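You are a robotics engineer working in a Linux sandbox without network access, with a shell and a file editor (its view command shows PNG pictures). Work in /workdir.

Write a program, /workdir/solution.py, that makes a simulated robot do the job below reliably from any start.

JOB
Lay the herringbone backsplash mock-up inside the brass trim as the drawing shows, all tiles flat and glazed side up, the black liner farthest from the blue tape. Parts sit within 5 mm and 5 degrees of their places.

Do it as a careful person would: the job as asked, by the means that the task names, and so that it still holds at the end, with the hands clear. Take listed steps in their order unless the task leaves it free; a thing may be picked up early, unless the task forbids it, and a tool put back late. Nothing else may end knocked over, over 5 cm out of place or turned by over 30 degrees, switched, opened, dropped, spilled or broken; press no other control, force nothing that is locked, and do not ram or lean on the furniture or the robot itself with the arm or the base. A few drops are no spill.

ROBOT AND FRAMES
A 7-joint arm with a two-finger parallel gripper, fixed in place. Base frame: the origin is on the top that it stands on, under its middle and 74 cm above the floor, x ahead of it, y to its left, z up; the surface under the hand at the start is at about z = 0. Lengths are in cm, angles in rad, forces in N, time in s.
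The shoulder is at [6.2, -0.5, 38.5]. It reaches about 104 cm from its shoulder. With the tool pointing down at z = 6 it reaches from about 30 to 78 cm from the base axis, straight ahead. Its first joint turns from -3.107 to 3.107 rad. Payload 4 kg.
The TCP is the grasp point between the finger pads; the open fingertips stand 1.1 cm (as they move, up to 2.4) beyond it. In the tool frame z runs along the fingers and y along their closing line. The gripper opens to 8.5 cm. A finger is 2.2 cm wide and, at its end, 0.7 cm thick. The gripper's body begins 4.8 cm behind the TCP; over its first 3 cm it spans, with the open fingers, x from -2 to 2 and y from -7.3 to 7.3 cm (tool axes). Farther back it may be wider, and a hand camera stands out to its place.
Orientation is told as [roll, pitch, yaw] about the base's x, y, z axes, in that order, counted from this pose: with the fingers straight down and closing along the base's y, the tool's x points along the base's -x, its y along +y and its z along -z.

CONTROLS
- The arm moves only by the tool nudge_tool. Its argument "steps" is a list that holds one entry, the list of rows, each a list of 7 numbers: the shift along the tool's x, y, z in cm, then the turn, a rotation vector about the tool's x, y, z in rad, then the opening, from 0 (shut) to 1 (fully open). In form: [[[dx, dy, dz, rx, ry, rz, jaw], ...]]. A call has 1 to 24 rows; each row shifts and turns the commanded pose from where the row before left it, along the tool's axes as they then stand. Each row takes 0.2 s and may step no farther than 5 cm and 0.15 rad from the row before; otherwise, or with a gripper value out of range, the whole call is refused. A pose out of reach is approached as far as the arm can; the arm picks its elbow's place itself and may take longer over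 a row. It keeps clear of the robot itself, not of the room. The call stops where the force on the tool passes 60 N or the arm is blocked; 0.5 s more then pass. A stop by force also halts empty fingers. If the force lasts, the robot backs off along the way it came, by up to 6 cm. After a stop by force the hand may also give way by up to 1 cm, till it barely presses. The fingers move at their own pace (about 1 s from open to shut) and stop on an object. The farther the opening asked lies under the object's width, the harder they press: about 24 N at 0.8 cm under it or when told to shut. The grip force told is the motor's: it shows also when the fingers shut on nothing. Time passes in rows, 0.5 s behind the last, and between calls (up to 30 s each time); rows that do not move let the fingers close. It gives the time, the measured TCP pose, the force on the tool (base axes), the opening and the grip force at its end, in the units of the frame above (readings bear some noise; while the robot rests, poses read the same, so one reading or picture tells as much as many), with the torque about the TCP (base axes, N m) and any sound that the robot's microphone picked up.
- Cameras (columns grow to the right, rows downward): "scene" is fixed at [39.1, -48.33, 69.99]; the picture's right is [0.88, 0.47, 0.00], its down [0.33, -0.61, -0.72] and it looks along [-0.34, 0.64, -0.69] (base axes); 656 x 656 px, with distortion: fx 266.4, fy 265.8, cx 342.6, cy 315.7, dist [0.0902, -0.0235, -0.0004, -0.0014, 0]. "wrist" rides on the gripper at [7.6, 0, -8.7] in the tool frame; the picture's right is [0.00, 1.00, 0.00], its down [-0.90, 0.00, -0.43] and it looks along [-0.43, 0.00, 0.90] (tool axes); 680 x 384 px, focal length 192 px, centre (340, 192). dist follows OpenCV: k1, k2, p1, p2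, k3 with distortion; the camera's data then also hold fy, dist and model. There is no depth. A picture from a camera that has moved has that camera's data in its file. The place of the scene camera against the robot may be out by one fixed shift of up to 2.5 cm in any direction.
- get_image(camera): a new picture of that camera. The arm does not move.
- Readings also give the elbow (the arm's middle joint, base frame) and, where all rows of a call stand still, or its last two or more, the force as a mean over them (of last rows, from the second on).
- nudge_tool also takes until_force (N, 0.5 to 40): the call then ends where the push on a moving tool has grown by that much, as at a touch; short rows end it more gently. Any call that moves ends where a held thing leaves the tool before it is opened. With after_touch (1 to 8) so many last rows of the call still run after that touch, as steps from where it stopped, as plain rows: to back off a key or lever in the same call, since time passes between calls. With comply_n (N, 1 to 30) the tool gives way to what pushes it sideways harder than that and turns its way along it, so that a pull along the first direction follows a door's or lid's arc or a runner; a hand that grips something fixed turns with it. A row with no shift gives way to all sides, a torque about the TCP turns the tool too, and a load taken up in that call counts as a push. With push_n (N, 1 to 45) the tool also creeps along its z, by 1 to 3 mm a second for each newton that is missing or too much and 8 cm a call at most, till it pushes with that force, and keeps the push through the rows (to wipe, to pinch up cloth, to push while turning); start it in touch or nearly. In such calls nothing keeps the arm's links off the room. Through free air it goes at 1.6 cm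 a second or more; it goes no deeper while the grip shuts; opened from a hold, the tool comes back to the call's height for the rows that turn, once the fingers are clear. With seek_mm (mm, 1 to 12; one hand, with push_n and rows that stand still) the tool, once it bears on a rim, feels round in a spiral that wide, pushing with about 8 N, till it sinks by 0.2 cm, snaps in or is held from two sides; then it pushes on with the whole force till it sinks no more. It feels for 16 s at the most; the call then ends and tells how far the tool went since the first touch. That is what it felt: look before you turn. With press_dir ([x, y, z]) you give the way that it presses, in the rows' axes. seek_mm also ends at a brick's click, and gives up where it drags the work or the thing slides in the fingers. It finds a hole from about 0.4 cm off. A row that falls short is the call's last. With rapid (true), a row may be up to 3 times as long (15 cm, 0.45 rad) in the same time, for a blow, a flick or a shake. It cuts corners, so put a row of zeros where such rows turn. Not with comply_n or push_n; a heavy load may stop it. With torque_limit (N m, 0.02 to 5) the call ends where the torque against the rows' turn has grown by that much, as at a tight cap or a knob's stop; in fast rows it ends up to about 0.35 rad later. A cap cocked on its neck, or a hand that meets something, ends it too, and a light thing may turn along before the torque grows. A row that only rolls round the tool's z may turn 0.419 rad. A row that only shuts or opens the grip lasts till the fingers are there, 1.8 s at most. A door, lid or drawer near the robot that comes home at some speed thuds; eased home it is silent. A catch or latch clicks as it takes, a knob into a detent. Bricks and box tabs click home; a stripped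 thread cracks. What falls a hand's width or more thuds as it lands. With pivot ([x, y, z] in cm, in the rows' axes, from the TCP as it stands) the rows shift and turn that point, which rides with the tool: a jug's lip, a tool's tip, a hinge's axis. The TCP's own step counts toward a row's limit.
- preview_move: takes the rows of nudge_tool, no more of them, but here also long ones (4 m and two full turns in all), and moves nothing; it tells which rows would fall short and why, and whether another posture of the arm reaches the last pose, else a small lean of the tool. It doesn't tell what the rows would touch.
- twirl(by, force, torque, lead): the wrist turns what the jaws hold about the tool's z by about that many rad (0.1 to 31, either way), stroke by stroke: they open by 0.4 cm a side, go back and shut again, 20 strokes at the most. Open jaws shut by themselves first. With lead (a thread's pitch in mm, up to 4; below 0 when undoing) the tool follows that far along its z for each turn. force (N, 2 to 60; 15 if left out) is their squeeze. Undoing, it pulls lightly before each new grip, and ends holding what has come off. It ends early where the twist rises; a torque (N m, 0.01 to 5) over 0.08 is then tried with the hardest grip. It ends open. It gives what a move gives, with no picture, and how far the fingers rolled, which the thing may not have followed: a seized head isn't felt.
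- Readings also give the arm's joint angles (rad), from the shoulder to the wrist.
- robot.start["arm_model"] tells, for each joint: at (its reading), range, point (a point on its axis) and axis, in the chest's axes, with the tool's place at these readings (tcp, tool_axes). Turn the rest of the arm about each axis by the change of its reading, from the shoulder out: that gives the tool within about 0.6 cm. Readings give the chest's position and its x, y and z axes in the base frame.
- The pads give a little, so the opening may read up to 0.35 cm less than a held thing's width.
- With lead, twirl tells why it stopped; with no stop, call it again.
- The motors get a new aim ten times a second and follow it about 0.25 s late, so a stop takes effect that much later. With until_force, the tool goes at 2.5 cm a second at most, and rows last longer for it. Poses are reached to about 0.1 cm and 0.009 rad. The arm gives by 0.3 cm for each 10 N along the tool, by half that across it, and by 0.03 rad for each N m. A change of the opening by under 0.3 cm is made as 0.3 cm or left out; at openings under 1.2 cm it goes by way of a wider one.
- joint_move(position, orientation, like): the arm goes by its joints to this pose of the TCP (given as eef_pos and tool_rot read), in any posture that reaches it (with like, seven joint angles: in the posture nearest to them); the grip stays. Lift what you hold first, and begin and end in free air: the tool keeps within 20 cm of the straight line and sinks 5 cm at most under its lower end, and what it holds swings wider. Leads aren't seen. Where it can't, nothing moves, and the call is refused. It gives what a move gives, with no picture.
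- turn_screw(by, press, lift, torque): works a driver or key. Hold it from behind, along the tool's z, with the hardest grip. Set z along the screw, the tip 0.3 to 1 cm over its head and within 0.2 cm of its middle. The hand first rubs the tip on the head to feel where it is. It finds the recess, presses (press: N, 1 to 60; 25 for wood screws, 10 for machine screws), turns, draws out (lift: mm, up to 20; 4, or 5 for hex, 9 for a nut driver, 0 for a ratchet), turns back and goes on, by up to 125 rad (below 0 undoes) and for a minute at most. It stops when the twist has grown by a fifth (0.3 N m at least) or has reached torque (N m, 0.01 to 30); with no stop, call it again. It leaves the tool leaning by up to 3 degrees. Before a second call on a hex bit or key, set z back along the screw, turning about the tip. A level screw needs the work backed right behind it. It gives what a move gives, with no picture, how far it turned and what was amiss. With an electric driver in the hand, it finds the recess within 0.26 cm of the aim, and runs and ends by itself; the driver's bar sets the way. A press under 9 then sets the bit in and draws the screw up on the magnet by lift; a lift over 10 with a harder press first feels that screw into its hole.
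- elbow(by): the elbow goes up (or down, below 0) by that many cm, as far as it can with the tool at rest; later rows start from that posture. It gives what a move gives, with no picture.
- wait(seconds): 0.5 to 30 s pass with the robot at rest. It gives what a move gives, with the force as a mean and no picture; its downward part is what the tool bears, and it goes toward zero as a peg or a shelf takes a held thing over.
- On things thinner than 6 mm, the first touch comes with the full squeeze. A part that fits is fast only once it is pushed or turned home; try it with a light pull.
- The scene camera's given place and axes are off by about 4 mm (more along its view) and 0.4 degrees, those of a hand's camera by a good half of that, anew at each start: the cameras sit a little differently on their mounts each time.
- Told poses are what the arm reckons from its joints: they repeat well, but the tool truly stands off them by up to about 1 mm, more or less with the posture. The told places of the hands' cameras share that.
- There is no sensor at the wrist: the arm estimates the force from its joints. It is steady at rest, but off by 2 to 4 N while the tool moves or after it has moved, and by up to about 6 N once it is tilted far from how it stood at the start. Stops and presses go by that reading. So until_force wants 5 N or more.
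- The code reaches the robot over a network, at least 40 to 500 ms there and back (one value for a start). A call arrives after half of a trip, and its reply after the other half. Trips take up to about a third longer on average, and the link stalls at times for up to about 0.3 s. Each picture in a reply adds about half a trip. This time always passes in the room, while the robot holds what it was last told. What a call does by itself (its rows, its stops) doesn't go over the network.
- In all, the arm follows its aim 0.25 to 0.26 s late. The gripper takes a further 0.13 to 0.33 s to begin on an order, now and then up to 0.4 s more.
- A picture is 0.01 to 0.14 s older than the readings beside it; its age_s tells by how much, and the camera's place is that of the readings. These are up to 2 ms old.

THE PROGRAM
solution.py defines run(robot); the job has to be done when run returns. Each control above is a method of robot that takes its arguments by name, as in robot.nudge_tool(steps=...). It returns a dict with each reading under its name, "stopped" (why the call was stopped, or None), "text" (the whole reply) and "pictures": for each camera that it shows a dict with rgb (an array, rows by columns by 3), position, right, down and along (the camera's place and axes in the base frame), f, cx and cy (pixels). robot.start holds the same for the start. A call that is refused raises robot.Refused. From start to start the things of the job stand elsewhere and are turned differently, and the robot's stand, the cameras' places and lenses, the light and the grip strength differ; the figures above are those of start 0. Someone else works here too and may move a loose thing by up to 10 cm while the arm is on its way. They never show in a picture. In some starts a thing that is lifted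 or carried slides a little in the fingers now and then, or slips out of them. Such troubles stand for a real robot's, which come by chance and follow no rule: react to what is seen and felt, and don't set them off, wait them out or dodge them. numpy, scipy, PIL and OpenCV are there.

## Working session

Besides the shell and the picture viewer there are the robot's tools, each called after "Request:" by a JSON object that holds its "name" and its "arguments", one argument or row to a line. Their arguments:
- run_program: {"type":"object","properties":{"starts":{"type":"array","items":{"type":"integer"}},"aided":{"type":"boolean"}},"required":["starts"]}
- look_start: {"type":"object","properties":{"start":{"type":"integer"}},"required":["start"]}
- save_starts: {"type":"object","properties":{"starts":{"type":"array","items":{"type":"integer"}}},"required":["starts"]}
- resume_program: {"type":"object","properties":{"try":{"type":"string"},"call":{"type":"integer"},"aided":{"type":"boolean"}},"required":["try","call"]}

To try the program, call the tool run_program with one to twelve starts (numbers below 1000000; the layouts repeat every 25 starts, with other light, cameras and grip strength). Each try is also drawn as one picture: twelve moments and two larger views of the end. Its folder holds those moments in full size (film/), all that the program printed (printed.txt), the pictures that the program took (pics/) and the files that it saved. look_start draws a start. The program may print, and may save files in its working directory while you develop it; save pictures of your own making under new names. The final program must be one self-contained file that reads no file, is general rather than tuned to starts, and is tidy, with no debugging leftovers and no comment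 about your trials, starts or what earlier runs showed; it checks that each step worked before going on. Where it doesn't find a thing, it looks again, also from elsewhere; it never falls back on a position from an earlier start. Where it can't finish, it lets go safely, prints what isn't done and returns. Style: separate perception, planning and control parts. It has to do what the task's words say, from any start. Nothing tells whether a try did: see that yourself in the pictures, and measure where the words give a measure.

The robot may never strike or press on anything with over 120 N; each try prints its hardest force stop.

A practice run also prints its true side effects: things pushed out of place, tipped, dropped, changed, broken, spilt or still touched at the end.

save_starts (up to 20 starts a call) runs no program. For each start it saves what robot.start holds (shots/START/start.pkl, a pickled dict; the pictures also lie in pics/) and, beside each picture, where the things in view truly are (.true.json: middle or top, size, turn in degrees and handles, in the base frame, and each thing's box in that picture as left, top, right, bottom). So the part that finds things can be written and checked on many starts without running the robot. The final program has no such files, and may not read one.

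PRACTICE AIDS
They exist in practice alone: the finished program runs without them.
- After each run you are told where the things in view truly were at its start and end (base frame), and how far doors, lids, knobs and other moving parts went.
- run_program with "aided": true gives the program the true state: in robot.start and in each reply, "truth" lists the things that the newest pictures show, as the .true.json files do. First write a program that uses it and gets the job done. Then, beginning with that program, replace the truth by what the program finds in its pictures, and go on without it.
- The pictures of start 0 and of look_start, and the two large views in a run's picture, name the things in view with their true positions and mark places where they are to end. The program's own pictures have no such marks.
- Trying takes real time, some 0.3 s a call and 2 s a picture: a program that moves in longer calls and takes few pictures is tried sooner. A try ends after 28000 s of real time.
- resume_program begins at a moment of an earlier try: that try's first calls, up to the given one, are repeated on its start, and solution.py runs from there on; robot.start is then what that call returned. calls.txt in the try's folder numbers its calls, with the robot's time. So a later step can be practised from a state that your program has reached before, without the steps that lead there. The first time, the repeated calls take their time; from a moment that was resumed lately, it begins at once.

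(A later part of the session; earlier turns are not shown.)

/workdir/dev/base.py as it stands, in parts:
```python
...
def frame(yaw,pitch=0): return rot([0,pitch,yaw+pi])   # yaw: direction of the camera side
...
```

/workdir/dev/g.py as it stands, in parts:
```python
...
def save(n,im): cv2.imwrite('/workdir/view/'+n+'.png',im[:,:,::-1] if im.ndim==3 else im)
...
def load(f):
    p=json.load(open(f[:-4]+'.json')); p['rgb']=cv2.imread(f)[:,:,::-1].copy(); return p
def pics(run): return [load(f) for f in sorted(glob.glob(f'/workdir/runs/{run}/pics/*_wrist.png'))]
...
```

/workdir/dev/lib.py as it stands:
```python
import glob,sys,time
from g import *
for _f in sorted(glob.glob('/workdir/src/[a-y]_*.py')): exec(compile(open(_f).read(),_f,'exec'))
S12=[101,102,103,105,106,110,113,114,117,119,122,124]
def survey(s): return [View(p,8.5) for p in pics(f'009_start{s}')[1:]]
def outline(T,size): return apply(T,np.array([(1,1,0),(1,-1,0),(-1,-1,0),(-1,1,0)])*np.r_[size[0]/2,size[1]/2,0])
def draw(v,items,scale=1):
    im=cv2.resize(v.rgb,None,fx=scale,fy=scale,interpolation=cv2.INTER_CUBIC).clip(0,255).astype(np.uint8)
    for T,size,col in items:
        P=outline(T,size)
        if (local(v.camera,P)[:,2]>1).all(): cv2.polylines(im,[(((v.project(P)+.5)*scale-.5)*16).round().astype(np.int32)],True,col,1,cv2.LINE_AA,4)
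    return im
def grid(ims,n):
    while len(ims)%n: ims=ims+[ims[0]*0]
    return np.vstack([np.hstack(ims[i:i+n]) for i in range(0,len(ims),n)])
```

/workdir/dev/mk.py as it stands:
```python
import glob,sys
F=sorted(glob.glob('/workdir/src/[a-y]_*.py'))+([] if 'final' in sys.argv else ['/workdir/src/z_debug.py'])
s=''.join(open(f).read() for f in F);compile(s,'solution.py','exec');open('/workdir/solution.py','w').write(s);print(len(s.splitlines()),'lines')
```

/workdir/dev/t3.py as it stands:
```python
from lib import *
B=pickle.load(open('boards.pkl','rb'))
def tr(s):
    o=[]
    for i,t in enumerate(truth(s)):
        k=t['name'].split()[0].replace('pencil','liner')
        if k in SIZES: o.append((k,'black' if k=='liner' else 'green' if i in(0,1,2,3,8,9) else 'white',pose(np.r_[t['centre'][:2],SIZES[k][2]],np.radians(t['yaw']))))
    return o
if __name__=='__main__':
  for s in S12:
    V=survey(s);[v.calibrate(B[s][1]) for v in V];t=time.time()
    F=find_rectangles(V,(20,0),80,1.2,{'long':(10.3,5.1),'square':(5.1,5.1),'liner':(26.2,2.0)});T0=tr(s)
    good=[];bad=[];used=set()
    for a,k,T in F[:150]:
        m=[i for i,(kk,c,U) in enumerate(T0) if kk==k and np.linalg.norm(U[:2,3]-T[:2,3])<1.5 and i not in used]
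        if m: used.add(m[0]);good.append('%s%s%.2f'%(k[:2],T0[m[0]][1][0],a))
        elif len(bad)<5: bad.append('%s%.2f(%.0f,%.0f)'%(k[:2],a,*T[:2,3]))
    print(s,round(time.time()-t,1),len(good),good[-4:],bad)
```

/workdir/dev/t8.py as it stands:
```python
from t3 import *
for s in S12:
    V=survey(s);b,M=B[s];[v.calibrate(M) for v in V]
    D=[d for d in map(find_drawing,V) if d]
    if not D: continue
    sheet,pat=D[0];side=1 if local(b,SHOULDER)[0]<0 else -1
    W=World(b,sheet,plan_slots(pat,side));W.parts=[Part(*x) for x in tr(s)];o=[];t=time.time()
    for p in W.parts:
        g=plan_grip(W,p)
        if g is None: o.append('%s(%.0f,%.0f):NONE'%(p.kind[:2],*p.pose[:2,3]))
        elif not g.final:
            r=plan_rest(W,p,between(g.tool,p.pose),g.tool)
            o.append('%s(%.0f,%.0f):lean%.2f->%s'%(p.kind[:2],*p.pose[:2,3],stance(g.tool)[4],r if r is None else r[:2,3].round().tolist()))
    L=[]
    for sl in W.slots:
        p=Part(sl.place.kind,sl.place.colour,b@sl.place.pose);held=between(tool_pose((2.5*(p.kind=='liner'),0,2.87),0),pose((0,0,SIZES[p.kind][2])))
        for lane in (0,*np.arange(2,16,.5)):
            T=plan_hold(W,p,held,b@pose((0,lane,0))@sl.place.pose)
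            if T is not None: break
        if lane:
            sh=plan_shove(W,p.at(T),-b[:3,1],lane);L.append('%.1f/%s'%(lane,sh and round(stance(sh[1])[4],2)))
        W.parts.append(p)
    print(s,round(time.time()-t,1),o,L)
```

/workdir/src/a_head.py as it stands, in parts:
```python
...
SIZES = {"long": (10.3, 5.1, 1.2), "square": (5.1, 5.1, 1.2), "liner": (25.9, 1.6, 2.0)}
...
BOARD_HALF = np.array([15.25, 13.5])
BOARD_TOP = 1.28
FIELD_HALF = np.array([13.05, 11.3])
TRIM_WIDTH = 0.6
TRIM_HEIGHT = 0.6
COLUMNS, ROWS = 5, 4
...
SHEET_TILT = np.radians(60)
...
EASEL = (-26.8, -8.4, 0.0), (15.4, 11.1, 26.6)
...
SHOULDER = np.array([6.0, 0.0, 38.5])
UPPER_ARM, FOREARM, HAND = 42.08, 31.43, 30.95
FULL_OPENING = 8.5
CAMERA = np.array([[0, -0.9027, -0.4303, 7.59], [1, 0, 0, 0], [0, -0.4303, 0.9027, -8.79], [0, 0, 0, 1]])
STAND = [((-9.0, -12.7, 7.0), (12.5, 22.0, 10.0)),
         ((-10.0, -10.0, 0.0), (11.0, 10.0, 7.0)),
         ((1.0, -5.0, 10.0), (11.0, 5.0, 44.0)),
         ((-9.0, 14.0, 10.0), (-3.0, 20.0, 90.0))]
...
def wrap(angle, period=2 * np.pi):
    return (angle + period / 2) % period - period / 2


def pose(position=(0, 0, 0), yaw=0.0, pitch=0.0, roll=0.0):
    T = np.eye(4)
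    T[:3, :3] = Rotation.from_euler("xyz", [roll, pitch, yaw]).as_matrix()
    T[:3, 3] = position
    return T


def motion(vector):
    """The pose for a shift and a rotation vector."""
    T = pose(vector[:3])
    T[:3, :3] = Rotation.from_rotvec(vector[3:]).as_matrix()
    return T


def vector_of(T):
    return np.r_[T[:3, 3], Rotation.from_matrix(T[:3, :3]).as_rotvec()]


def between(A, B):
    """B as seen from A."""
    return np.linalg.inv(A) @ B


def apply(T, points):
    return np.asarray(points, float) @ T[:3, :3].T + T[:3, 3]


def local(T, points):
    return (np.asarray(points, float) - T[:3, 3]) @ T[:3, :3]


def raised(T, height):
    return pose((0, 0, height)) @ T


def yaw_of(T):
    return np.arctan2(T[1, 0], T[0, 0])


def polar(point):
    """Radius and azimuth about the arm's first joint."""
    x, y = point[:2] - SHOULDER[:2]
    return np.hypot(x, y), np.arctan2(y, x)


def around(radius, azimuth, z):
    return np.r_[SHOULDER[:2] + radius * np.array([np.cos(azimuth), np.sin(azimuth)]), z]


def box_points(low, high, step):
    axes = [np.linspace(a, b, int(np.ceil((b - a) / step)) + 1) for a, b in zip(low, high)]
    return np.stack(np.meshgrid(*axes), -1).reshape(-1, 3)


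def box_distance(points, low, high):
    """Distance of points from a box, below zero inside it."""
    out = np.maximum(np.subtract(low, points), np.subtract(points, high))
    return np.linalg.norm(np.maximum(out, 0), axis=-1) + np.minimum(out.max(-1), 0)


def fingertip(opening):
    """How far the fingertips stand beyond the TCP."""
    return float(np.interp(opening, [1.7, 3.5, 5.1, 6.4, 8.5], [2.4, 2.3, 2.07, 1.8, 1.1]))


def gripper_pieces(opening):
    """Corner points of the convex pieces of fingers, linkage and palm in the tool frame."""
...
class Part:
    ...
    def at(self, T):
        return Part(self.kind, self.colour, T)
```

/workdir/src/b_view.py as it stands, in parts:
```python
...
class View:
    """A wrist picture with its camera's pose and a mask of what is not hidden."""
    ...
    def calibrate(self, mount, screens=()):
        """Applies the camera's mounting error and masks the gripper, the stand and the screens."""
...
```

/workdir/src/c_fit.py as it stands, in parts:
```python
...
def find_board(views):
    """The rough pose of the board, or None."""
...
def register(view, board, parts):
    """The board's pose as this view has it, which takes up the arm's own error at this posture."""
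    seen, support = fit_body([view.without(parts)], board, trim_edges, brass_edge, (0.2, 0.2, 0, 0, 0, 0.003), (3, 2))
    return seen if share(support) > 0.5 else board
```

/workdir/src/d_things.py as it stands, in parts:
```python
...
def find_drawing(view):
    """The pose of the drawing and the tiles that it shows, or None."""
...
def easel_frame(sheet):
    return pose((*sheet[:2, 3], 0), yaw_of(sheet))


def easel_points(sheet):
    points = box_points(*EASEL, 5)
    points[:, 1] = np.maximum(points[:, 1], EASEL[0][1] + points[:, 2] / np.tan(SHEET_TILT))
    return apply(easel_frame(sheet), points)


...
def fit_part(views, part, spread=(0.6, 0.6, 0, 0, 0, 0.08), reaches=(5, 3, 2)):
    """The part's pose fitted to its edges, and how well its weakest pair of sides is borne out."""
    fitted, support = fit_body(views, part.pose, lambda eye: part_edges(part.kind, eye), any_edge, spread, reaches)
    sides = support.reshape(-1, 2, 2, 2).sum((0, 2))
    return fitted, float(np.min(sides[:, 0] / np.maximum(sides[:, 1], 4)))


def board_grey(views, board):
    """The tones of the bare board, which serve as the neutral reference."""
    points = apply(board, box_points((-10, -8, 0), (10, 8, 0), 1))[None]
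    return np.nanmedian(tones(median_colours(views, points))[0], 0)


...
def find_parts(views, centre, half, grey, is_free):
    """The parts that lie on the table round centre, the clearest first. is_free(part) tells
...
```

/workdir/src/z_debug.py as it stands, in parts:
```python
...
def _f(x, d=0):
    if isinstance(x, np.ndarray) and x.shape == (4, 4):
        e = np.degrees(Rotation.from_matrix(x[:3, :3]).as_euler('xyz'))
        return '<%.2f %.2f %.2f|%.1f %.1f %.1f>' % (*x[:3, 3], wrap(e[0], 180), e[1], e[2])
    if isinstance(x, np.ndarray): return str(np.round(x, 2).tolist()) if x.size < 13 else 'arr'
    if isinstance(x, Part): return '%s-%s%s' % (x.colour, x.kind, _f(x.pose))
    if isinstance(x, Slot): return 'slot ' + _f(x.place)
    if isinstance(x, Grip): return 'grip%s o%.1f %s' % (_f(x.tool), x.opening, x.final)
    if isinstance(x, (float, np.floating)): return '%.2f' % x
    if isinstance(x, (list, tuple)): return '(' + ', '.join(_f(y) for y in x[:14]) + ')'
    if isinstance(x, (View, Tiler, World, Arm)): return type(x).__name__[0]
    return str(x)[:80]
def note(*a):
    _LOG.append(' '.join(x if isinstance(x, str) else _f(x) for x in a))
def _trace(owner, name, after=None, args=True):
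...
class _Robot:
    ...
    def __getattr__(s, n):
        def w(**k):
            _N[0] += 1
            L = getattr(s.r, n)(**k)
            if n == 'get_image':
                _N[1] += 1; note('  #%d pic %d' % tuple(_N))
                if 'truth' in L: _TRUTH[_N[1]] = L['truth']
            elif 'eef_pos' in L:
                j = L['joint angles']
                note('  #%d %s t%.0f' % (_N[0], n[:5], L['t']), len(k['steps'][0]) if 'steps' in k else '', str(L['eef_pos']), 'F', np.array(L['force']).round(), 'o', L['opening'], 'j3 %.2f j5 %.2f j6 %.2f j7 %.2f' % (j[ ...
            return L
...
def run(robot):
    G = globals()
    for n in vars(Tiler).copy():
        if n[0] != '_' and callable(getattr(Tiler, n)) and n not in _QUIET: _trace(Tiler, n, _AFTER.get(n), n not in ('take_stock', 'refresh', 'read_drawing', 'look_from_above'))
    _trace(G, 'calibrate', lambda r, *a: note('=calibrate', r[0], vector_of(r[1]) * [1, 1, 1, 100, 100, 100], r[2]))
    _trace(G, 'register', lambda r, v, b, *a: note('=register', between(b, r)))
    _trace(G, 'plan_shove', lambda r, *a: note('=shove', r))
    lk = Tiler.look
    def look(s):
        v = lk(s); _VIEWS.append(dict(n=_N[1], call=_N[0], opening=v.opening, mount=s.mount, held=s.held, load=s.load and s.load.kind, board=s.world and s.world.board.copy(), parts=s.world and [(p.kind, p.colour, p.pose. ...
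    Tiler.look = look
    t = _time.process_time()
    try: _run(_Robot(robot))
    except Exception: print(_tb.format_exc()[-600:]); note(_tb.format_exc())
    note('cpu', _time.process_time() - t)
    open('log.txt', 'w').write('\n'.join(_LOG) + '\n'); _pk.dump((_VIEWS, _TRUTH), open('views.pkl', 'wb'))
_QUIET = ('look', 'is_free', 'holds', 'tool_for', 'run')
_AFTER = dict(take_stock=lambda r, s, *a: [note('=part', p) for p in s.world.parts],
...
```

```bash
cd /workdir && cut -c1-170 runs/010_start104/log.txt | grep -v ' pic ' | head -150; ls runs/010_start104 runs/010_start104/pics | head -60
```

```text
>survey
>look_from_above
  #1 nudge t1 2 [47.88, -25.69, 38.98] F [2.0, 5.0, -2.0] o 8.53 j3 0.50 j5 -0.22 j6 1.38 j7 -2.40  
  #2 joint t9  [28.38, -39.0, 38.01] F [0.0, 3.0, 1.0] o 8.53 j3 0.05 j5 -0.02 j6 0.80 j7 0.02  
  #4 joint t11  [22.44, -28.6, 38.0] F [-1.0, 5.0, 1.0] o 8.53 j3 0.06 j5 -0.01 j6 1.20 j7 0.01  
  #6 joint t15  [38.94, 0.03, 38.0] F [2.0, 4.0, -1.0] o 8.53 j3 -0.04 j5 0.01 j6 1.19 j7 -0.01  
  #8 joint t17  [51.02, -0.02, 37.97] F [-0.0, 3.0, -0.0] o 8.53 j3 -0.04 j5 0.01 j6 0.79 j7 -0.00  
  #10 joint t21  [28.41, 39.09, 38.0] F [0.0, 5.0, -0.0] o 8.53 j3 -0.07 j5 0.02 j6 0.80 j7 -0.02  
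  #12 joint t24  [22.41, 28.57, 38.01] F [-0.0, 4.0, 1.0] o 8.53 j3 -0.08 j5 0.01 j6 1.20 j7 0.00  
=calibrate <22.67 -22.65 1.28|0.0 0.0 -135.0> [-0.17, -0.05, -0.09, -0.04, 0.59, 0.69] 0.98
>read_drawing
  #15 joint t31  [33.26, -33.31, 39.27] F [0.0, 5.0, -1.0] o 8.53 j3 0.58 j5 -0.13 j6 0.62 j7 0.25  
>look_at_board
>travel <22.67 -22.65 17.00|0.0 0.0 32.3> 8.50 17
  #17 nudge t35 16 [22.65, -22.62, 16.96] F [0.0, 7.0, 1.0] o 8.53 j3 0.40 j5 -0.40 j6 0.41 j7 1.93  
>travel <22.67 -22.65 17.00|0.0 0.0 -139.6> 8.50 17
  #19 nudge t41 24 [22.69, -22.67, 17.05] F [0.0, 4.0, -1.0] o 8.53 j3 1.22 j5 -1.00 j6 0.77 j7 -0.26  
  #20 nudge t42 1 [22.66, -22.68, 17.04] F [-1.0, 5.0, -2.0] o 8.53 j3 1.24 j5 -1.02 j6 0.79 j7 -0.36  
=calibrate <22.68 -22.61 1.28|0.0 0.0 -134.9> [-0.05, 0.17, -0.15, 0.33, 0.33, 0.56] 0.99
>take_stock
=part green-long<61.65 -12.05 1.20|0.0 0.0 158.2>
=part green-long<46.61 -5.10 1.20|0.0 0.0 128.7>
=part green-square<53.11 5.48 1.20|0.0 0.0 40.5>
=part green-long<37.56 4.18 1.20|0.0 0.0 134.2>
=part green-square<46.46 24.49 1.20|0.0 0.0 154.4>
=part green-long<28.60 18.85 1.20|0.0 0.0 13.5>
=part white-long<13.40 -47.23 1.20|0.0 0.0 99.8>
=part white-square<-10.01 -45.27 1.20|0.0 0.0 75.0>
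=part white-long<2.11 -50.22 1.20|0.0 0.0 132.3>
=part white-long<-23.22 -41.82 1.20|0.0 0.0 24.3>
=part white-square<4.81 -65.33 1.20|0.0 0.0 4.6>
=part white-long<-2.58 -34.08 1.20|0.0 0.0 116.4>
=part black-liner<36.38 -10.60 2.00|0.0 0.0 138.2>
>feel_board
>travel <22.68 -22.61 4.18|0.0 0.0 -53.6> 0
  #22 nudge t49 15 [22.69, -22.72, 4.07] F [-0.0, 4.0, -0.0] o 0.00 j3 0.59 j5 -1.78 j6 0.48 j7 1.76  
  #23 nudge t52 14 [22.68, -22.67, 3.67] F [-0.0, 4.0, -1.0] o 0.00 j3 0.60 j5 -1.81 j6 0.49 j7 1.79 STOP stopped in row 10: the force on the tool changed by as much as w
  #25 nudge t53 1 [22.73, -22.72, 6.72] F [-1.0, 5.0, 1.0] o 0.00 j3 0.51 j5 -1.63 j6 0.36 j7 1.64  
=board z 1.26
>fill slot green-long<-7.72 -8.54 1.20|0.0 0.0 0.0>
>pick green-long<46.61 -5.10 1.20|0.0 0.0 128.7>
>sight green-long<46.61 -5.10 1.20|0.0 0.0 128.7>
>travel <46.61 -5.10 9.87|0.0 0.0 -51.3> 6.50
  #26 nudge t57 14 [46.63, -5.07, 9.84] F [0.0, 4.0, -1.0] o 6.55 j3 0.75 j5 -0.97 j6 0.67 j7 0.12  
>refresh
=seen 4
=sight green-long<46.60 -5.04 1.20|0.0 0.0 128.8> grip<46.60 -5.04 2.87|0.0 0.0 -51.2> o6.5 True
  #28 nudge t58 3 [46.51, -5.05, 4.83] F [2.0, 6.0, 0.0] o 6.55 j3 0.64 j5 -1.11 j6 0.58 j7 0.24  
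  #29 nudge t60 1 [46.52, -5.05, 2.86] F [1.0, 4.0, 1.0] o 6.55 j3 0.59 j5 -1.17 j6 0.53 j7 0.28  
  #30 nudge t62 1 [46.55, -5.1, 2.89] F [1.0, 3.0, 2.0] o 5.12 j3 0.59 j5 -1.17 j6 0.53 j7 0.28  
=held <-0.02 -0.05 1.68|-0.0 -0.1 -0.0> -0.00
>lay slot green-long<-7.72 -8.54 1.20|0.0 0.0 0.0>
>travel <25.95 -15.74 6.14|0.0 -0.1 45.1>
  #32 nudge t68 24 [25.93, -15.8, 6.14] F [-0.0, 4.0, -1.0] o 5.12 j3 -0.13 j5 -0.52 j6 -0.17 j7 1.99  
>check_load
=register <0.09 -0.04 0.00|0.0 0.0 -0.0>
=held <0.05 -0.06 1.68|-0.0 -1.7 -0.0> on board <-7.32 -2.56 3.19|-0.2 1.4 -179.8>
  #34 nudge t71 12 [25.74, -15.26, 4.26] F [0.0, 6.0, 1.0] o 5.12 j3 -0.21 j5 -0.52 j6 -0.27 j7 2.01  
>check_load
=register <0.15 -0.02 0.00|0.0 0.0 -0.1>
=held <0.11 -0.06 1.62|-0.1 -1.6 -0.0> on board <-7.70 -3.09 1.40|-0.2 0.1 -179.8>
>let_go
  #36 nudge t72 1 [25.73, -15.25, 4.16] F [-0.0, 6.0, -0.0] o 5.96 j3 -0.21 j5 -0.52 j6 -0.28 j7 2.01  
  #37 nudge t74 3 [25.64, -15.36, 10.25] F [0.0, 4.0, -2.0] o 5.96 j3 -0.05 j5 -0.55 j6 -0.00 j7 2.03  
>measure slot green-long<-7.72 -8.54 1.20|0.0 0.0 0.0>
=register <0.07 -0.02 0.00|0.0 0.0 -0.0>
=offset ([0.12, 5.48], <22.62 -22.65 1.26|0.0 0.0 -135.0>, 1.00)
>shove_home slot green-long<-7.72 -8.54 1.20|0.0 0.0 0.0> [0.12, 5.48] <22.62 -22.65 1.26|0.0 0.0 -135.0>
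=shove (<28.89 -18.17 3.40|0.0 2.9 -45.0>, <24.59 -13.88 3.40|0.0 2.9 -45.0>, 6.00)
>travel <28.89 -18.17 5.90|0.0 2.9 -45.0> 6.00
  #39 nudge t78 16 [28.88, -18.21, 5.86] F [0.0, 4.0, 1.0] o 5.96 j3 0.37 j5 -1.30 j6 0.28 j7 1.19  
  #40 nudge t80 1 [28.92, -18.21, 3.41] F [2.0, 4.0, 0.0] o 5.96 j3 0.17 j5 -1.56 j6 0.13 j7 1.45  
  #41 nudge t83 14 [24.7, -13.86, 3.4] F [2.0, 4.0, -1.0] o 5.96 j3 0.47 j5 -2.08 j6 0.44 j7 1.96  
  #42 nudge t85 4 [25.23, -14.36, 9.4] F [1.0, 3.0, 1.0] o 5.96 j3 0.27 j5 -1.38 j6 0.17 j7 1.28  
>measure slot green-long<-7.72 -8.54 1.20|0.0 0.0 0.0>
=register <0.05 -0.14 0.00|0.0 0.0 0.0>
=offset ([-0.0, 0.05], <22.55 -22.55 1.26|0.0 0.0 -134.9>, 0.00)
>fill slot white-square<0.00 -8.54 1.20|0.0 0.0 0.0>
>pick white-square<-10.01 -45.27 1.20|0.0 0.0 75.0>
>sight white-square<-10.01 -45.27 1.20|0.0 0.0 75.0>
>travel <-10.01 -45.27 9.87|0.0 0.0 -105.0> 6.50
  #44 nudge t90 19 [-9.97, -45.38, 9.85] F [0.0, 3.0, -1.0] o 6.55 j3 0.86 j5 -0.97 j6 0.89 j7 0.88  
>refresh
=seen 3
=sight white-square<-9.98 -45.14 1.20|0.0 0.0 75.6> grip<-9.98 -45.14 2.87|0.0 0.0 -104.4> o6.5 True
  #46 nudge t92 2 [-9.93, -45.31, 4.81] F [-1.0, 6.0, 0.0] o 6.55 j3 0.78 j5 -1.05 j6 0.79 j7 0.94  
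  #47 nudge t94 1 [-9.93, -45.25, 2.8] F [-2.0, 7.0, -0.0] o 6.55 j3 0.74 j5 -1.09 j6 0.76 j7 0.97  
  #48 nudge t95 1 [-9.94, -45.24, 2.81] F [-2.0, 7.0, 1.0] o 5.12 j3 0.74 j5 -1.08 j6 0.76 j7 0.97  
=held <0.00 -0.07 1.59|-0.0 0.0 0.1> -0.01
>lay slot white-square<0.00 -8.54 1.20|0.0 0.0 0.0>
>travel <20.39 -21.24 6.05|0.0 0.0 -44.8>
  #50 nudge t100 17 [20.38, -21.33, 6.02] F [0.0, 4.0, -0.0] o 5.12 j3 0.43 j5 -1.98 j6 0.34 j7 2.19  
>check_load
=register <-0.02 0.03 0.00|0.0 0.0 0.0>
=held <-0.05 -0.07 1.61|0.0 0.7 0.1> on board <0.62 -2.63 3.14|0.2 -0.9 90.0>
  #52 nudge t103 12 [20.46, -20.69, 4.16] F [-2.0, 5.0, -2.0] o 5.12 j3 0.47 j5 -2.06 j6 0.42 j7 2.23  
>check_load
=register <-0.02 -0.00 0.00|0.0 0.0 0.0>
=held <-0.03 -0.07 1.58|0.1 0.8 0.1> on board <0.10 -3.01 1.31|0.0 -0.3 90.0>
>let_go
  #54 nudge t105 1 [20.44, -20.69, 4.16] F [-2.0, 5.0, -2.0] o 5.92 j3 0.47 j5 -2.06 j6 0.42 j7 2.23  
  #55 nudge t107 3 [20.48, -20.75, 10.2] F [-2.0, 3.0, -1.0] o 5.92 j3 0.25 j5 -1.36 j6 0.15 j7 1.55  
>measure slot white-square<0.00 -8.54 1.20|0.0 0.0 0.0>
=register <0.00 0.03 0.00|0.0 0.0 -0.0>
=offset ([0.11, 5.53], <22.70 -22.63 1.26|0.0 0.0 -135.0>, 1.00)
>shove_home slot white-square<0.00 -8.54 1.20|0.0 0.0 0.0> [0.11, 5.53] <22.70 -22.63 1.26|0.0 0.0 -135.0>
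=shove (<23.58 -23.67 3.85|0.0 2.9 -45.0>, <19.24 -19.34 3.85|0.0 2.9 -45.0>, 2.90)
>travel <23.58 -23.67 6.35|0.0 2.9 -45.0> 2.90
  #57 nudge t108 4 [23.56, -23.7, 6.35] F [0.0, 5.0, -1.0] o 2.92 j3 0.36 j5 -1.20 j6 0.26 j7 1.33  
  #58 nudge t110 1 [23.47, -23.76, 3.8] F [-1.0, 4.0, -0.0] o 2.92 j3 0.18 j5 -1.42 j6 0.13 j7 1.55  
  #59 nudge t112 14 [22.39, -22.98, 4.04] F [1.0, 4.0, -0.0] o 2.92 j3 -0.28 j5 -1.24 j6 -0.24 j7 1.40 STOP stopped in row 7: the force on the tool changed by as much as 
  #60 nudge t114 4 [22.79, -23.35, 10.02] F [1.0, 5.0, 0.0] o 2.92 j3 0.49 j5 -1.09 j6 0.33 j7 1.25  
>measure slot white-square<0.00 -8.54 1.20|0.0 0.0 0.0>
=register <0.01 -0.08 0.00|0.0 0.0 0.0>
=offset ([0.0, -0.09], <22.62 -22.56 1.26|0.0 0.0 -134.9>, 0.20)
>fill slot white-long<-10.29 -0.82 1.20|0.0 0.0 90.0>
>pick white-long<13.40 -47.23 1.20|0.0 0.0 99.8>
>sight white-long<13.40 -47.23 1.20|0.0 0.0 99.8>
>travel <13.40 -47.23 9.87|0.0 0.0 -80.2> 6.50
  #62 nudge t118 9 [13.53, -47.25, 9.88] F [0.0, 5.0, 1.0] o 6.51 j3 0.81 j5 -0.91 j6 0.84 j7 0.78  
>refresh
=seen 2
=sight white-long<13.41 -47.17 1.20|0.0 0.0 99.8> grip<13.41 -47.17 2.87|0.0 0.0 -80.2> o6.5 True
  #64 nudge t121 3 [13.33, -47.31, 4.87] F [1.0, 5.0, 0.0] o 6.51 j3 0.73 j5 -1.00 j6 0.74 j7 0.84  
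  #65 nudge t122 1 [13.33, -47.3, 2.93] F [2.0, 5.0, 5.0] o 6.55 j3 0.70 j5 -1.04 j6 0.72 j7 0.86  
  #66 nudge t124 1 [12.93, -47.61, 3.42] F [-2.0, 4.0, 12.0] o 3.76 j3 0.72 j5 -1.03 j6 0.72 j7 0.85  
>let_go
  #68 nudge t126 1 [12.93, -47.6, 3.43] F [2.0, 4.0, 0.0] o 5.96 j3 0.72 j5 -1.03 j6 0.72 j7 0.85  
  #69 nudge t127 3 [13.34, -47.28, 8.84] F [1.0, 4.0, -0.0] o 5.96 j3 0.78 j5 -0.93 j6 0.81 j7 0.80  
!pick Setback('the grip missed')
!fill Unfinished('the grip missed')
cpu 7.10
runs/010_start104:
calls.txt
film
film.png
log.txt
pics
printed.txt
solution.py
views.pkl

runs/010_start104/pics:
000_scene.json
000_scene.png
000_wrist.json
000_wrist.png
004_wrist.json
004_wrist.png
006_wrist.json
006_wrist.png
009_wrist.json
009_wrist.png
011_wrist.json
011_wrist.png
014_wrist.json
014_wrist.png
016_wrist.json
016_wrist.png
020_wrist.json
020_wrist.png
022_wrist.json
022_wrist.png
026_wrist.json
026_wrist.png
030_wrist.json
030_wrist.png
034_wrist.json
034_wrist.png
038_wrist.json
038_wrist.png
042_wrist.json
042_wrist.png
044_wrist.json
044_wrist.png
048_wrist.json
048_wrist.png
055_wrist.json
055_wrist.png
057_wrist.json
057_wrist.png
062_wrist.json
062_wrist.png
065_wrist.json
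065_wrist.png
067_wrist.json
067_wrist.png
071_wrist.json
071_wrist.png
077_wrist.json
077_wrist.png
079_wrist.json
```

View /workdir/start0/pics/000_scene.png

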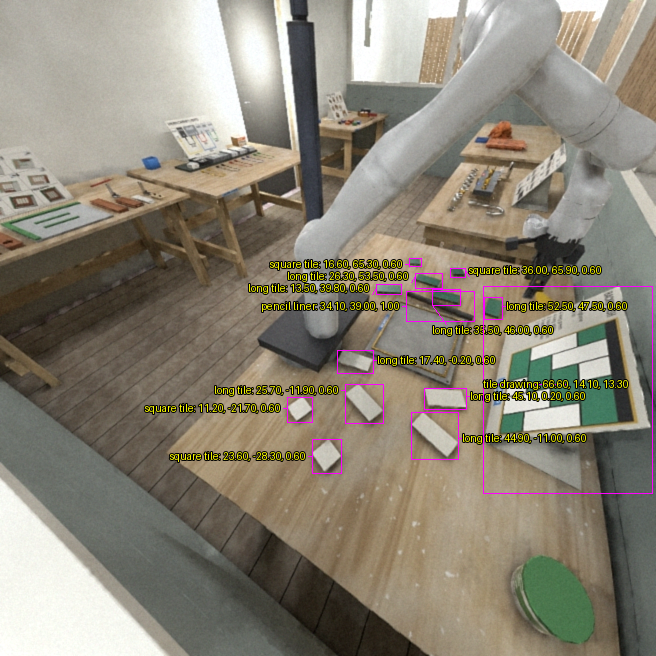

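```bash
cd /workdir/dev && cat >> lib.py <<'EOF'
def runviews(run):
    """{pic number: (View, info)} of a traced run, and the truth by pic number."""
    info,truth=pickle.load(open(f'/workdir/runs/{run}/views.pkl','rb'));P=pics(run)
    return {i['n']:(View(P[i['n']],i['opening'],i['mount'],i['screens']),i) for i in info if i['n']<len(P)},truth
def F(x):
    e=np.degrees(Rotation.from_matrix(x[:3,:3]).as_euler('xyz'));return '<%.2f %.2f %.2f|%.1f %.1f %.1f>'%(*x[:3,3],wrap(e[0],180),e[1],e[2])
EOF
cat > t9.py <<'EOF'
from lib import *
V,_=runviews('010_start104')
ims=[]
for n,(v,i) in V.items():
    if i['load']:
        held=i['held'] if i['held'] is not None else V[n+1][1]['held']
        p=Part(i['load'],None,v.tool@held)
        T,s=fit_part([v],p,(0.4, 0.1, 0.2, 0.01, 0.06, 0.01),(6,3,2))
        print(n,i['load'],F(between(v.tool,T)),s)
        if n in (12,13,18,19): ims.append(draw(v,[(p.pose,SIZES[p.kind],(255,0,0))],2)[0:620,400:960])
    if n>21: break
save('a',grid(ims,2))
EOF
python3 t9.py
```

```text
12 long <-0.02 -0.05 1.68|0.1 -0.0 0.0> 1.0
13 long <0.04 -0.07 1.69|-0.1 -1.7 -0.1> 1.0
14 long <0.12 -0.06 1.61|-0.1 -1.5 0.1> 0.875
18 square <0.00 -0.07 1.58|0.0 0.2 0.1> 0.75
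19 square <-0.05 -0.08 1.61|0.0 0.7 0.1> 0.75
20 square <-0.03 -0.07 1.58|0.1 0.8 0.1> 0.75
```

View /workdir/view/a.png

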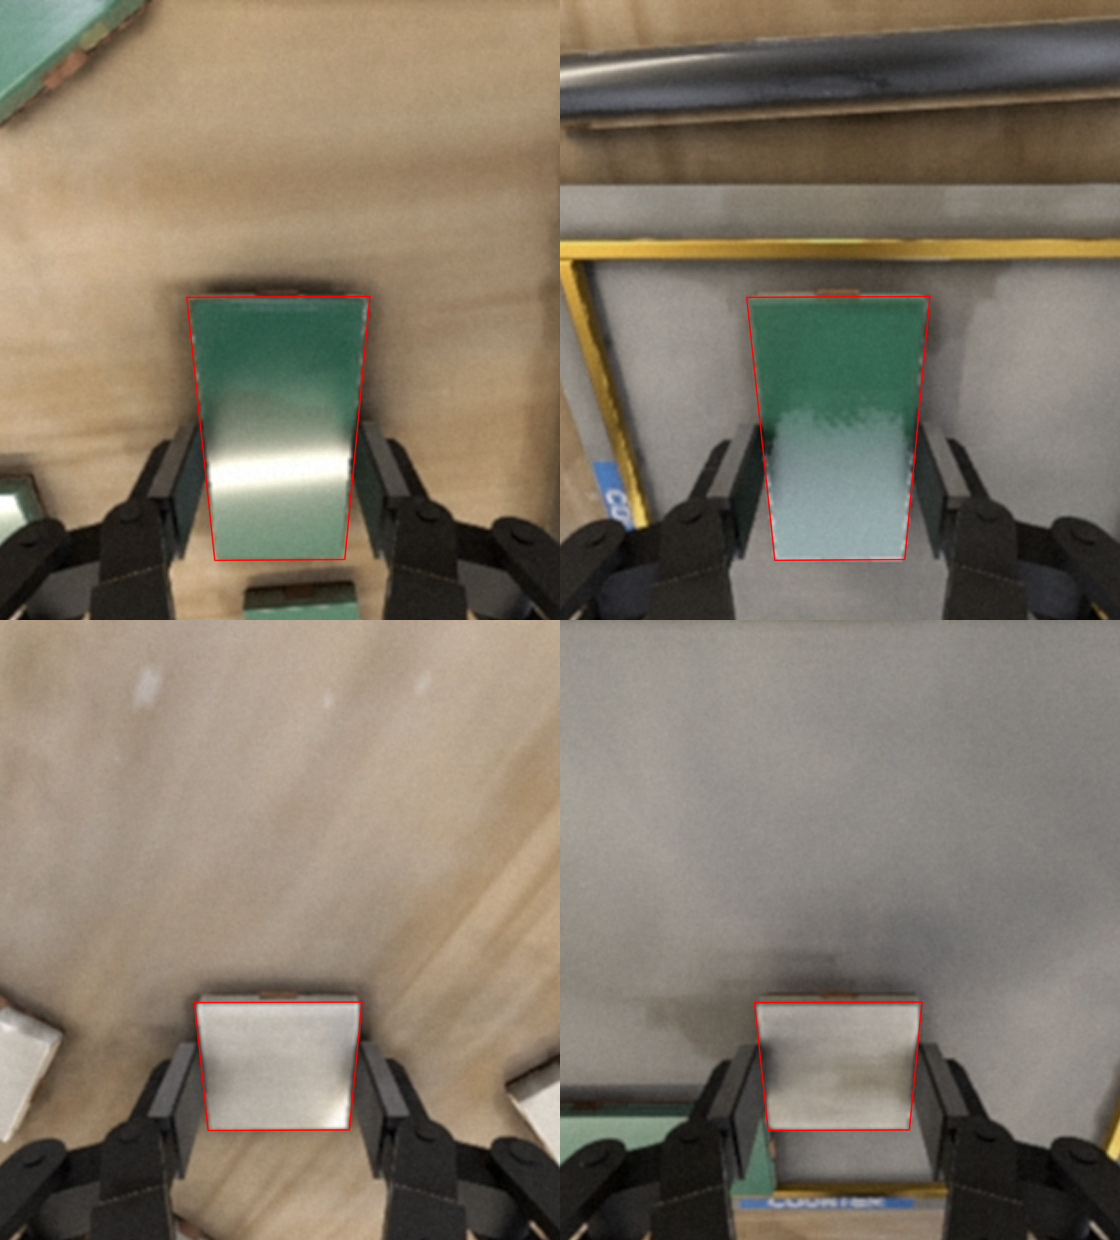

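```bash
cd /workdir && cp -r src src_v1 && cat > src/e_plan.py <<'EOF'


# ----------------------------------------------------------------------------- planning

PITCH = 5.15          # tiles are laid a little closer than drawn, which leaves room for the last ones
MARGIN = 0.1          # between the trim and the first row or column
BITE = 0.8            # height of the fingertips over the bottom of a part that is to be laid
FINGER_GAP = 0.07     # between the fingertips and what lies under them as a part is let go


@dataclass(eq=False)
class Slot:
    """A place on the board: place.pose is in the board's frame, part is what lies there."""
    place: Part
    part: Part = None

    def __str__(self):
        x, y = self.place.pose[:2, 3]
        return f"{self.place.colour} {self.place.kind} part at {x:+.0f}, {y:+.0f} cm from the board's middle"

    def takes(self, part):
        return (part.kind, part.colour) == (self.place.kind, self.place.colour)


def plan_slots(pattern, side):
    """The slots in laying order: from one corner by the tape, so that each part comes to lie against
    its neighbours from the far side and from side (1: the right, -1: the left). The liner is last."""
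    def inward(cell):
        return (cell[0] if side > 0 else COLUMNS - 1 - cell[0]), cell[1]

    waiting = [(colour, [inward(cell) for cell in cells]) for colour, cells in pattern]
    slots, filled = [], set()
    while waiting:
        ready = [(colour, cells) for colour, cells in waiting
                 if all(below in filled or below in cells or min(below) < 0
                        for i, j in cells for below in ((i - 1, j), (i, j - 1)))]
        colour, cells = min(ready, key=lambda tile: min(cell[::-1] for cell in tile[1]))
        waiting.remove((colour, cells))
        filled.update(cells)
        x, y = (np.mean(cells, 0) + 0.5) * PITCH + MARGIN - FIELD_HALF
        kind = "long" if len(cells) == 2 else "square"
        upright = cells[0][1] != cells[-1][1]
        slots.append(Slot(Part(kind, colour, pose((side * x, y, SIZES[kind][2]), upright * np.pi / 2))))
    _, width, height = SIZES["liner"]
    y = MARGIN + ROWS * PITCH + width / 2 - FIELD_HALF[1]
    return slots + [Slot(Part("liner", "black", pose((0, y, height))))]


def tool_pose(position, heading, lean=0.0):
    """Fingers down and the camera towards heading; a positive lean points the fingers towards it too."""
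    return pose(position, heading, -lean) @ np.diag([1.0, -1, -1, 1])


def backed_off(tool, distance):
    return tool @ pose((0, 0, -distance))


def twist_of(tool):
    """About the angle of the last joint: zero with the camera on the outer side."""
    return wrap(yaw_of(tool) - polar(backed_off(tool, HAND)[:3, 3])[1])


def in_reach(tool):
    wrist = backed_off(tool, HAND)[:3, 3]
    return 24.75 < np.linalg.norm(wrist - SHOULDER) < 71.8 and polar(wrist)[0] > 12 and abs(twist_of(tool)) < 2.45


def upright_posture(tool):
    """Joint angles near those that reach this pose with the elbow straight up."""
    wrist = backed_off(tool, HAND)[:3, 3]
    (radius, azimuth), span = polar(wrist), np.linalg.norm(wrist - SHOULDER)
    elbow = np.arccos(np.clip((span ** 2 - UPPER_ARM ** 2 - FOREARM ** 2) / (2 * UPPER_ARM * FOREARM), -1, 1))
    shoulder = np.arctan2(radius, wrist[2] - SHOULDER[2]) - np.arctan2(
        FOREARM * np.sin(elbow), UPPER_ARM + FOREARM * np.cos(elbow))
    pointing = np.arctan2(tool[:2, 2] @ (np.cos(azimuth), np.sin(azimuth)), -tool[2, 2])
    return [azimuth, shoulder, 0.0, elbow, 0.0, np.pi - shoulder - elbow - pointing, twist_of(tool)]


def hand_points(opening):
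    """Points on the gripper, its cameras and the wrist in the tool frame."""
    boxes = [((-2, -6.5, -8), (2, 6.5, -5)), ((-6, -2.5, -12), (3, 2.5, -7)), ((3, -4.5, -11.5), (9.7, 4.5, -8.3)),
             ((-4.5, -4.7, -18), (8, 4.7, -14)), ((-4, -4, -30), (4, 4, -22))]
    return np.vstack(gripper_pieces(opening) + [box_points(low, high, 4) for low, high in boxes])


def finger_prints(tool, narrow, wide):
    """Points on the last 1.5 cm of both fingers as they move between two openings."""
    tip = fingertip(narrow)
    points = box_points((-1.1, narrow / 2 + 0.05, tip - 1.5), (1.1, wide / 2 + 0.8, tip), 0.4)
    return apply(tool, np.vstack([points, points * (1, -1, 1)]))


class World:
    """What is known about the table: the board, the easel and the parts."""

    def __init__(self, board, sheet, pattern):
        self.board, self.easel = board, easel_frame(sheet)
        self.side = 1 if local(board, SHOULDER)[0] < 0 else -1
        self.slots = plan_slots(pattern, self.side)
        self.parts = []

    @property
    def loose(self):
        return [part for part in self.parts if all(part is not slot.part for slot in self.slots)]

    def without(self, part):
        other = copy.copy(self)
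        other.parts = [known for known in self.parts if known is not part]
        return other

    def off_board(self, points):
        return box_distance(local(self.board, points)[..., :2], -BOARD_HALF, BOARD_HALF)

    def clearance(self, points):
        """How far the points stay from the robot's stand and from the easel."""
        beside = local(self.easel, points)
        before = beside[..., 2] * np.cos(SHEET_TILT) - (beside[..., 1] - EASEL[0][1]) * np.sin(SHEET_TILT)
        easel = np.maximum(box_distance(beside, *EASEL), before).min()
        return min(easel - 0.5, *(box_distance(points, low, high).min() for low, high in STAND))

    def floor(self, points, margin=0.1):
        """The height of the highest thing under each point."""
        off_field = box_distance(local(self.board, points)[..., :2], -FIELD_HALF, FIELD_HALF)
        on_trim = np.abs(off_field - TRIM_WIDTH / 2) < TRIM_WIDTH / 2 + margin
        heights = (self.off_board(points) < margin) * self.board[2, 3] + on_trim * TRIM_HEIGHT
        for part in self.parts:
            heights = np.maximum(heights, (part.distance(points) < margin) * part.points()[:, 2].max())
        return heights

    def headroom(self, points, margin=0.1):
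        """How far the points could sink before one of them touches something."""
        return np.min(points[:, 2] - self.floor(points, margin))

    def admits(self, tool, opening):
        return in_reach(tool) and self.clearance(apply(tool, hand_points(opening))) > 0.6


@dataclass
class Grip:
    tool: np.ndarray
    opening: float
    final: bool       # whether the part can be laid from this grip, or has to be set down first


def plan_grip(world, part):
    """The best way to take a part, or None: upright by the top of its sides if possible."""
    _, width, height = SIZES[part.kind]
    world, options = world.without(part), []
    on_table = part.points()[:, 2].max() < height + 0.1
    shifts = {"long": (0, 1.5, -1.5, 3, -3), "square": (0, 0.8, -0.8), "liner": (2.5, 3.5, 0, -2.5, 5, -5)}[part.kind]
    for turn, (rank, shift), step in itertools.product(part.turns, enumerate(shifts), range(-10, 11)):
        lean = 0.075 * step
        bites = (0.25,) if lean else (BITE, height - 0.6) if on_table else (0.4, BITE)
        for bite, gap in itertools.product(bites, (0.7, 0.35)):
            final = on_table and bite == BITE and rank < (2 if part.kind == "liner" else 3)
            touch = part.pose @ turn @ tool_pose((shift, 0, bite - height + 1.1 * abs(np.sin(lean))), 0, lean)
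            tool = backed_off(touch, fingertip(width))
            cost = (5 * (not final) + 6 * abs(lean) + 0.5 * abs(shift - shifts[0]) + 2 * (gap < 0.5)
                    + 0.2 * abs(twist_of(tool)) + 0.5 * bite)
            options.append((cost, Grip(tool, width + 2 * gap, final)))
    for _, grip in sorted(options, key=lambda option: option[0]):
        if (all(world.admits(backed_off(grip.tool, back), grip.opening) for back in (0, 3.5, 7))
                and world.headroom(finger_prints(grip.tool, width, grip.opening)) > 0.08):
            return grip
    return None


def plan_hold(world, part, held, target):
    """The pose like target (or turned to look the same) in which the arm can best hold the part, or None.
    held is the part's pose in the tool frame."""
    width, options = SIZES[part.kind][1], []
    for turn in part.turns:
        tool = target @ turn @ np.linalg.inv(held)
        if all(world.admits(raised(tool, up), width + 1) for up in (0, 3, 6)):
            floor = world.without(part).floor(finger_prints(tool, width, width + 0.8)).max()
            options.append((floor + 0.2 * abs(twist_of(tool)), target @ turn))
    return min(options, key=lambda option: option[0])[1] if options else None


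def plan_put_down(world, slot, part, held):
    """Where to let the part go, in the board's frame: in its slot, or as little beyond it as the arm's
    reach asks for. None if there is no such place."""
    for lane in (0, *np.arange(2.0, 16, 0.5)):
        place = pose((0.12 * world.side * (lane > 0), lane, 0)) @ slot.place.pose
        target = plan_hold(world, part, held, world.board @ place)
        if target is not None:
            return between(world.board, target)
    return None


def plan_descent(world, part, held, place):
    """The part's way into its place, in the board's frame: over it, down beside it, across to its
    neighbours and down to where it is let go. The liner ducks one end under the trim's top first."""
    others, width = world.without(part), SIZES[part.kind][1]
    prints = finger_prints(world.board @ place @ np.linalg.inv(held), width, width + 0.8)
    drop = max(0.1, FINGER_GAP - others.headroom(prints))
    inward = np.sign(place[0, 0]) * -1 if part.kind == "liner" else world.side
    aside = pose((0.45 * inward, 0.45, 0)) @ place
    glide = max(drop, 0.28 - others.headroom(part.at(world.board @ aside).points(0.4), 0.05))
    across = [raised(place, glide)]
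    if part.kind == "liner":
        dipped = raised(place, 0.72) @ pose(pitch=0.03)
        across = [pose((0.45 * inward, 0, 0)) @ step for step in (raised(place, glide), dipped)] + [dipped]
    return raised(aside, 2.0), raised(aside, glide), across, raised(place, drop)


def plan_rest(world, part, held, tool):
    """A free spot on the table from which the part can be taken upright, or None."""
    corners = [other.points() for other in world.parts] + [apply(world.board, box_points(
        (*-BOARD_HALF, 0), (*BOARD_HALF, 0), 40))]
    table = cv2.convexHull(np.vstack(corners + [world.cleared])[:, :2].astype(np.float32))
    start, options = tool @ held, []
    for radius, azimuth, twist in itertools.product(range(30, 66, 3), np.arange(-2.2, 2.2, 0.08), (0, 0.8, -0.8, 1.5)):
        spot = pose(around(radius, azimuth, SIZES[part.kind][2]), azimuth + twist)
        if cv2.pointPolygonTest(table, tuple(spot[:2, 3]), True) > -3:
            options.append((np.linalg.norm(spot[:2, 3] - start[:2, 3]) + 4 * abs(twist), spot))
    low, high = np.array(part.box)
    room = box_points(low - (1, 2.5, 0), high + (1, 2.5, 0), 1)
    for _, spot in sorted(options, key=lambda option: option[0]):
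        if world.without(part).floor(apply(spot, room), 0.6).max() == 0 and world.clearance(apply(spot, room)) > 3:
            target = plan_hold(world, part, held, spot)
            if target is not None:
                return target
    return None


@dataclass
class Shove:
    start: np.ndarray
    end: np.ndarray
    opening: float


def plan_shove(world, part, direction, distance):
    """A push with the fingers' edges that moves a part by distance along a level direction, or None."""
    world, corners = world.without(part), part.points()
    half = np.array(SIZES[part.kind][:2]) / 2
    axis = np.argmax(np.abs(direction @ part.pose[:3, :2]))
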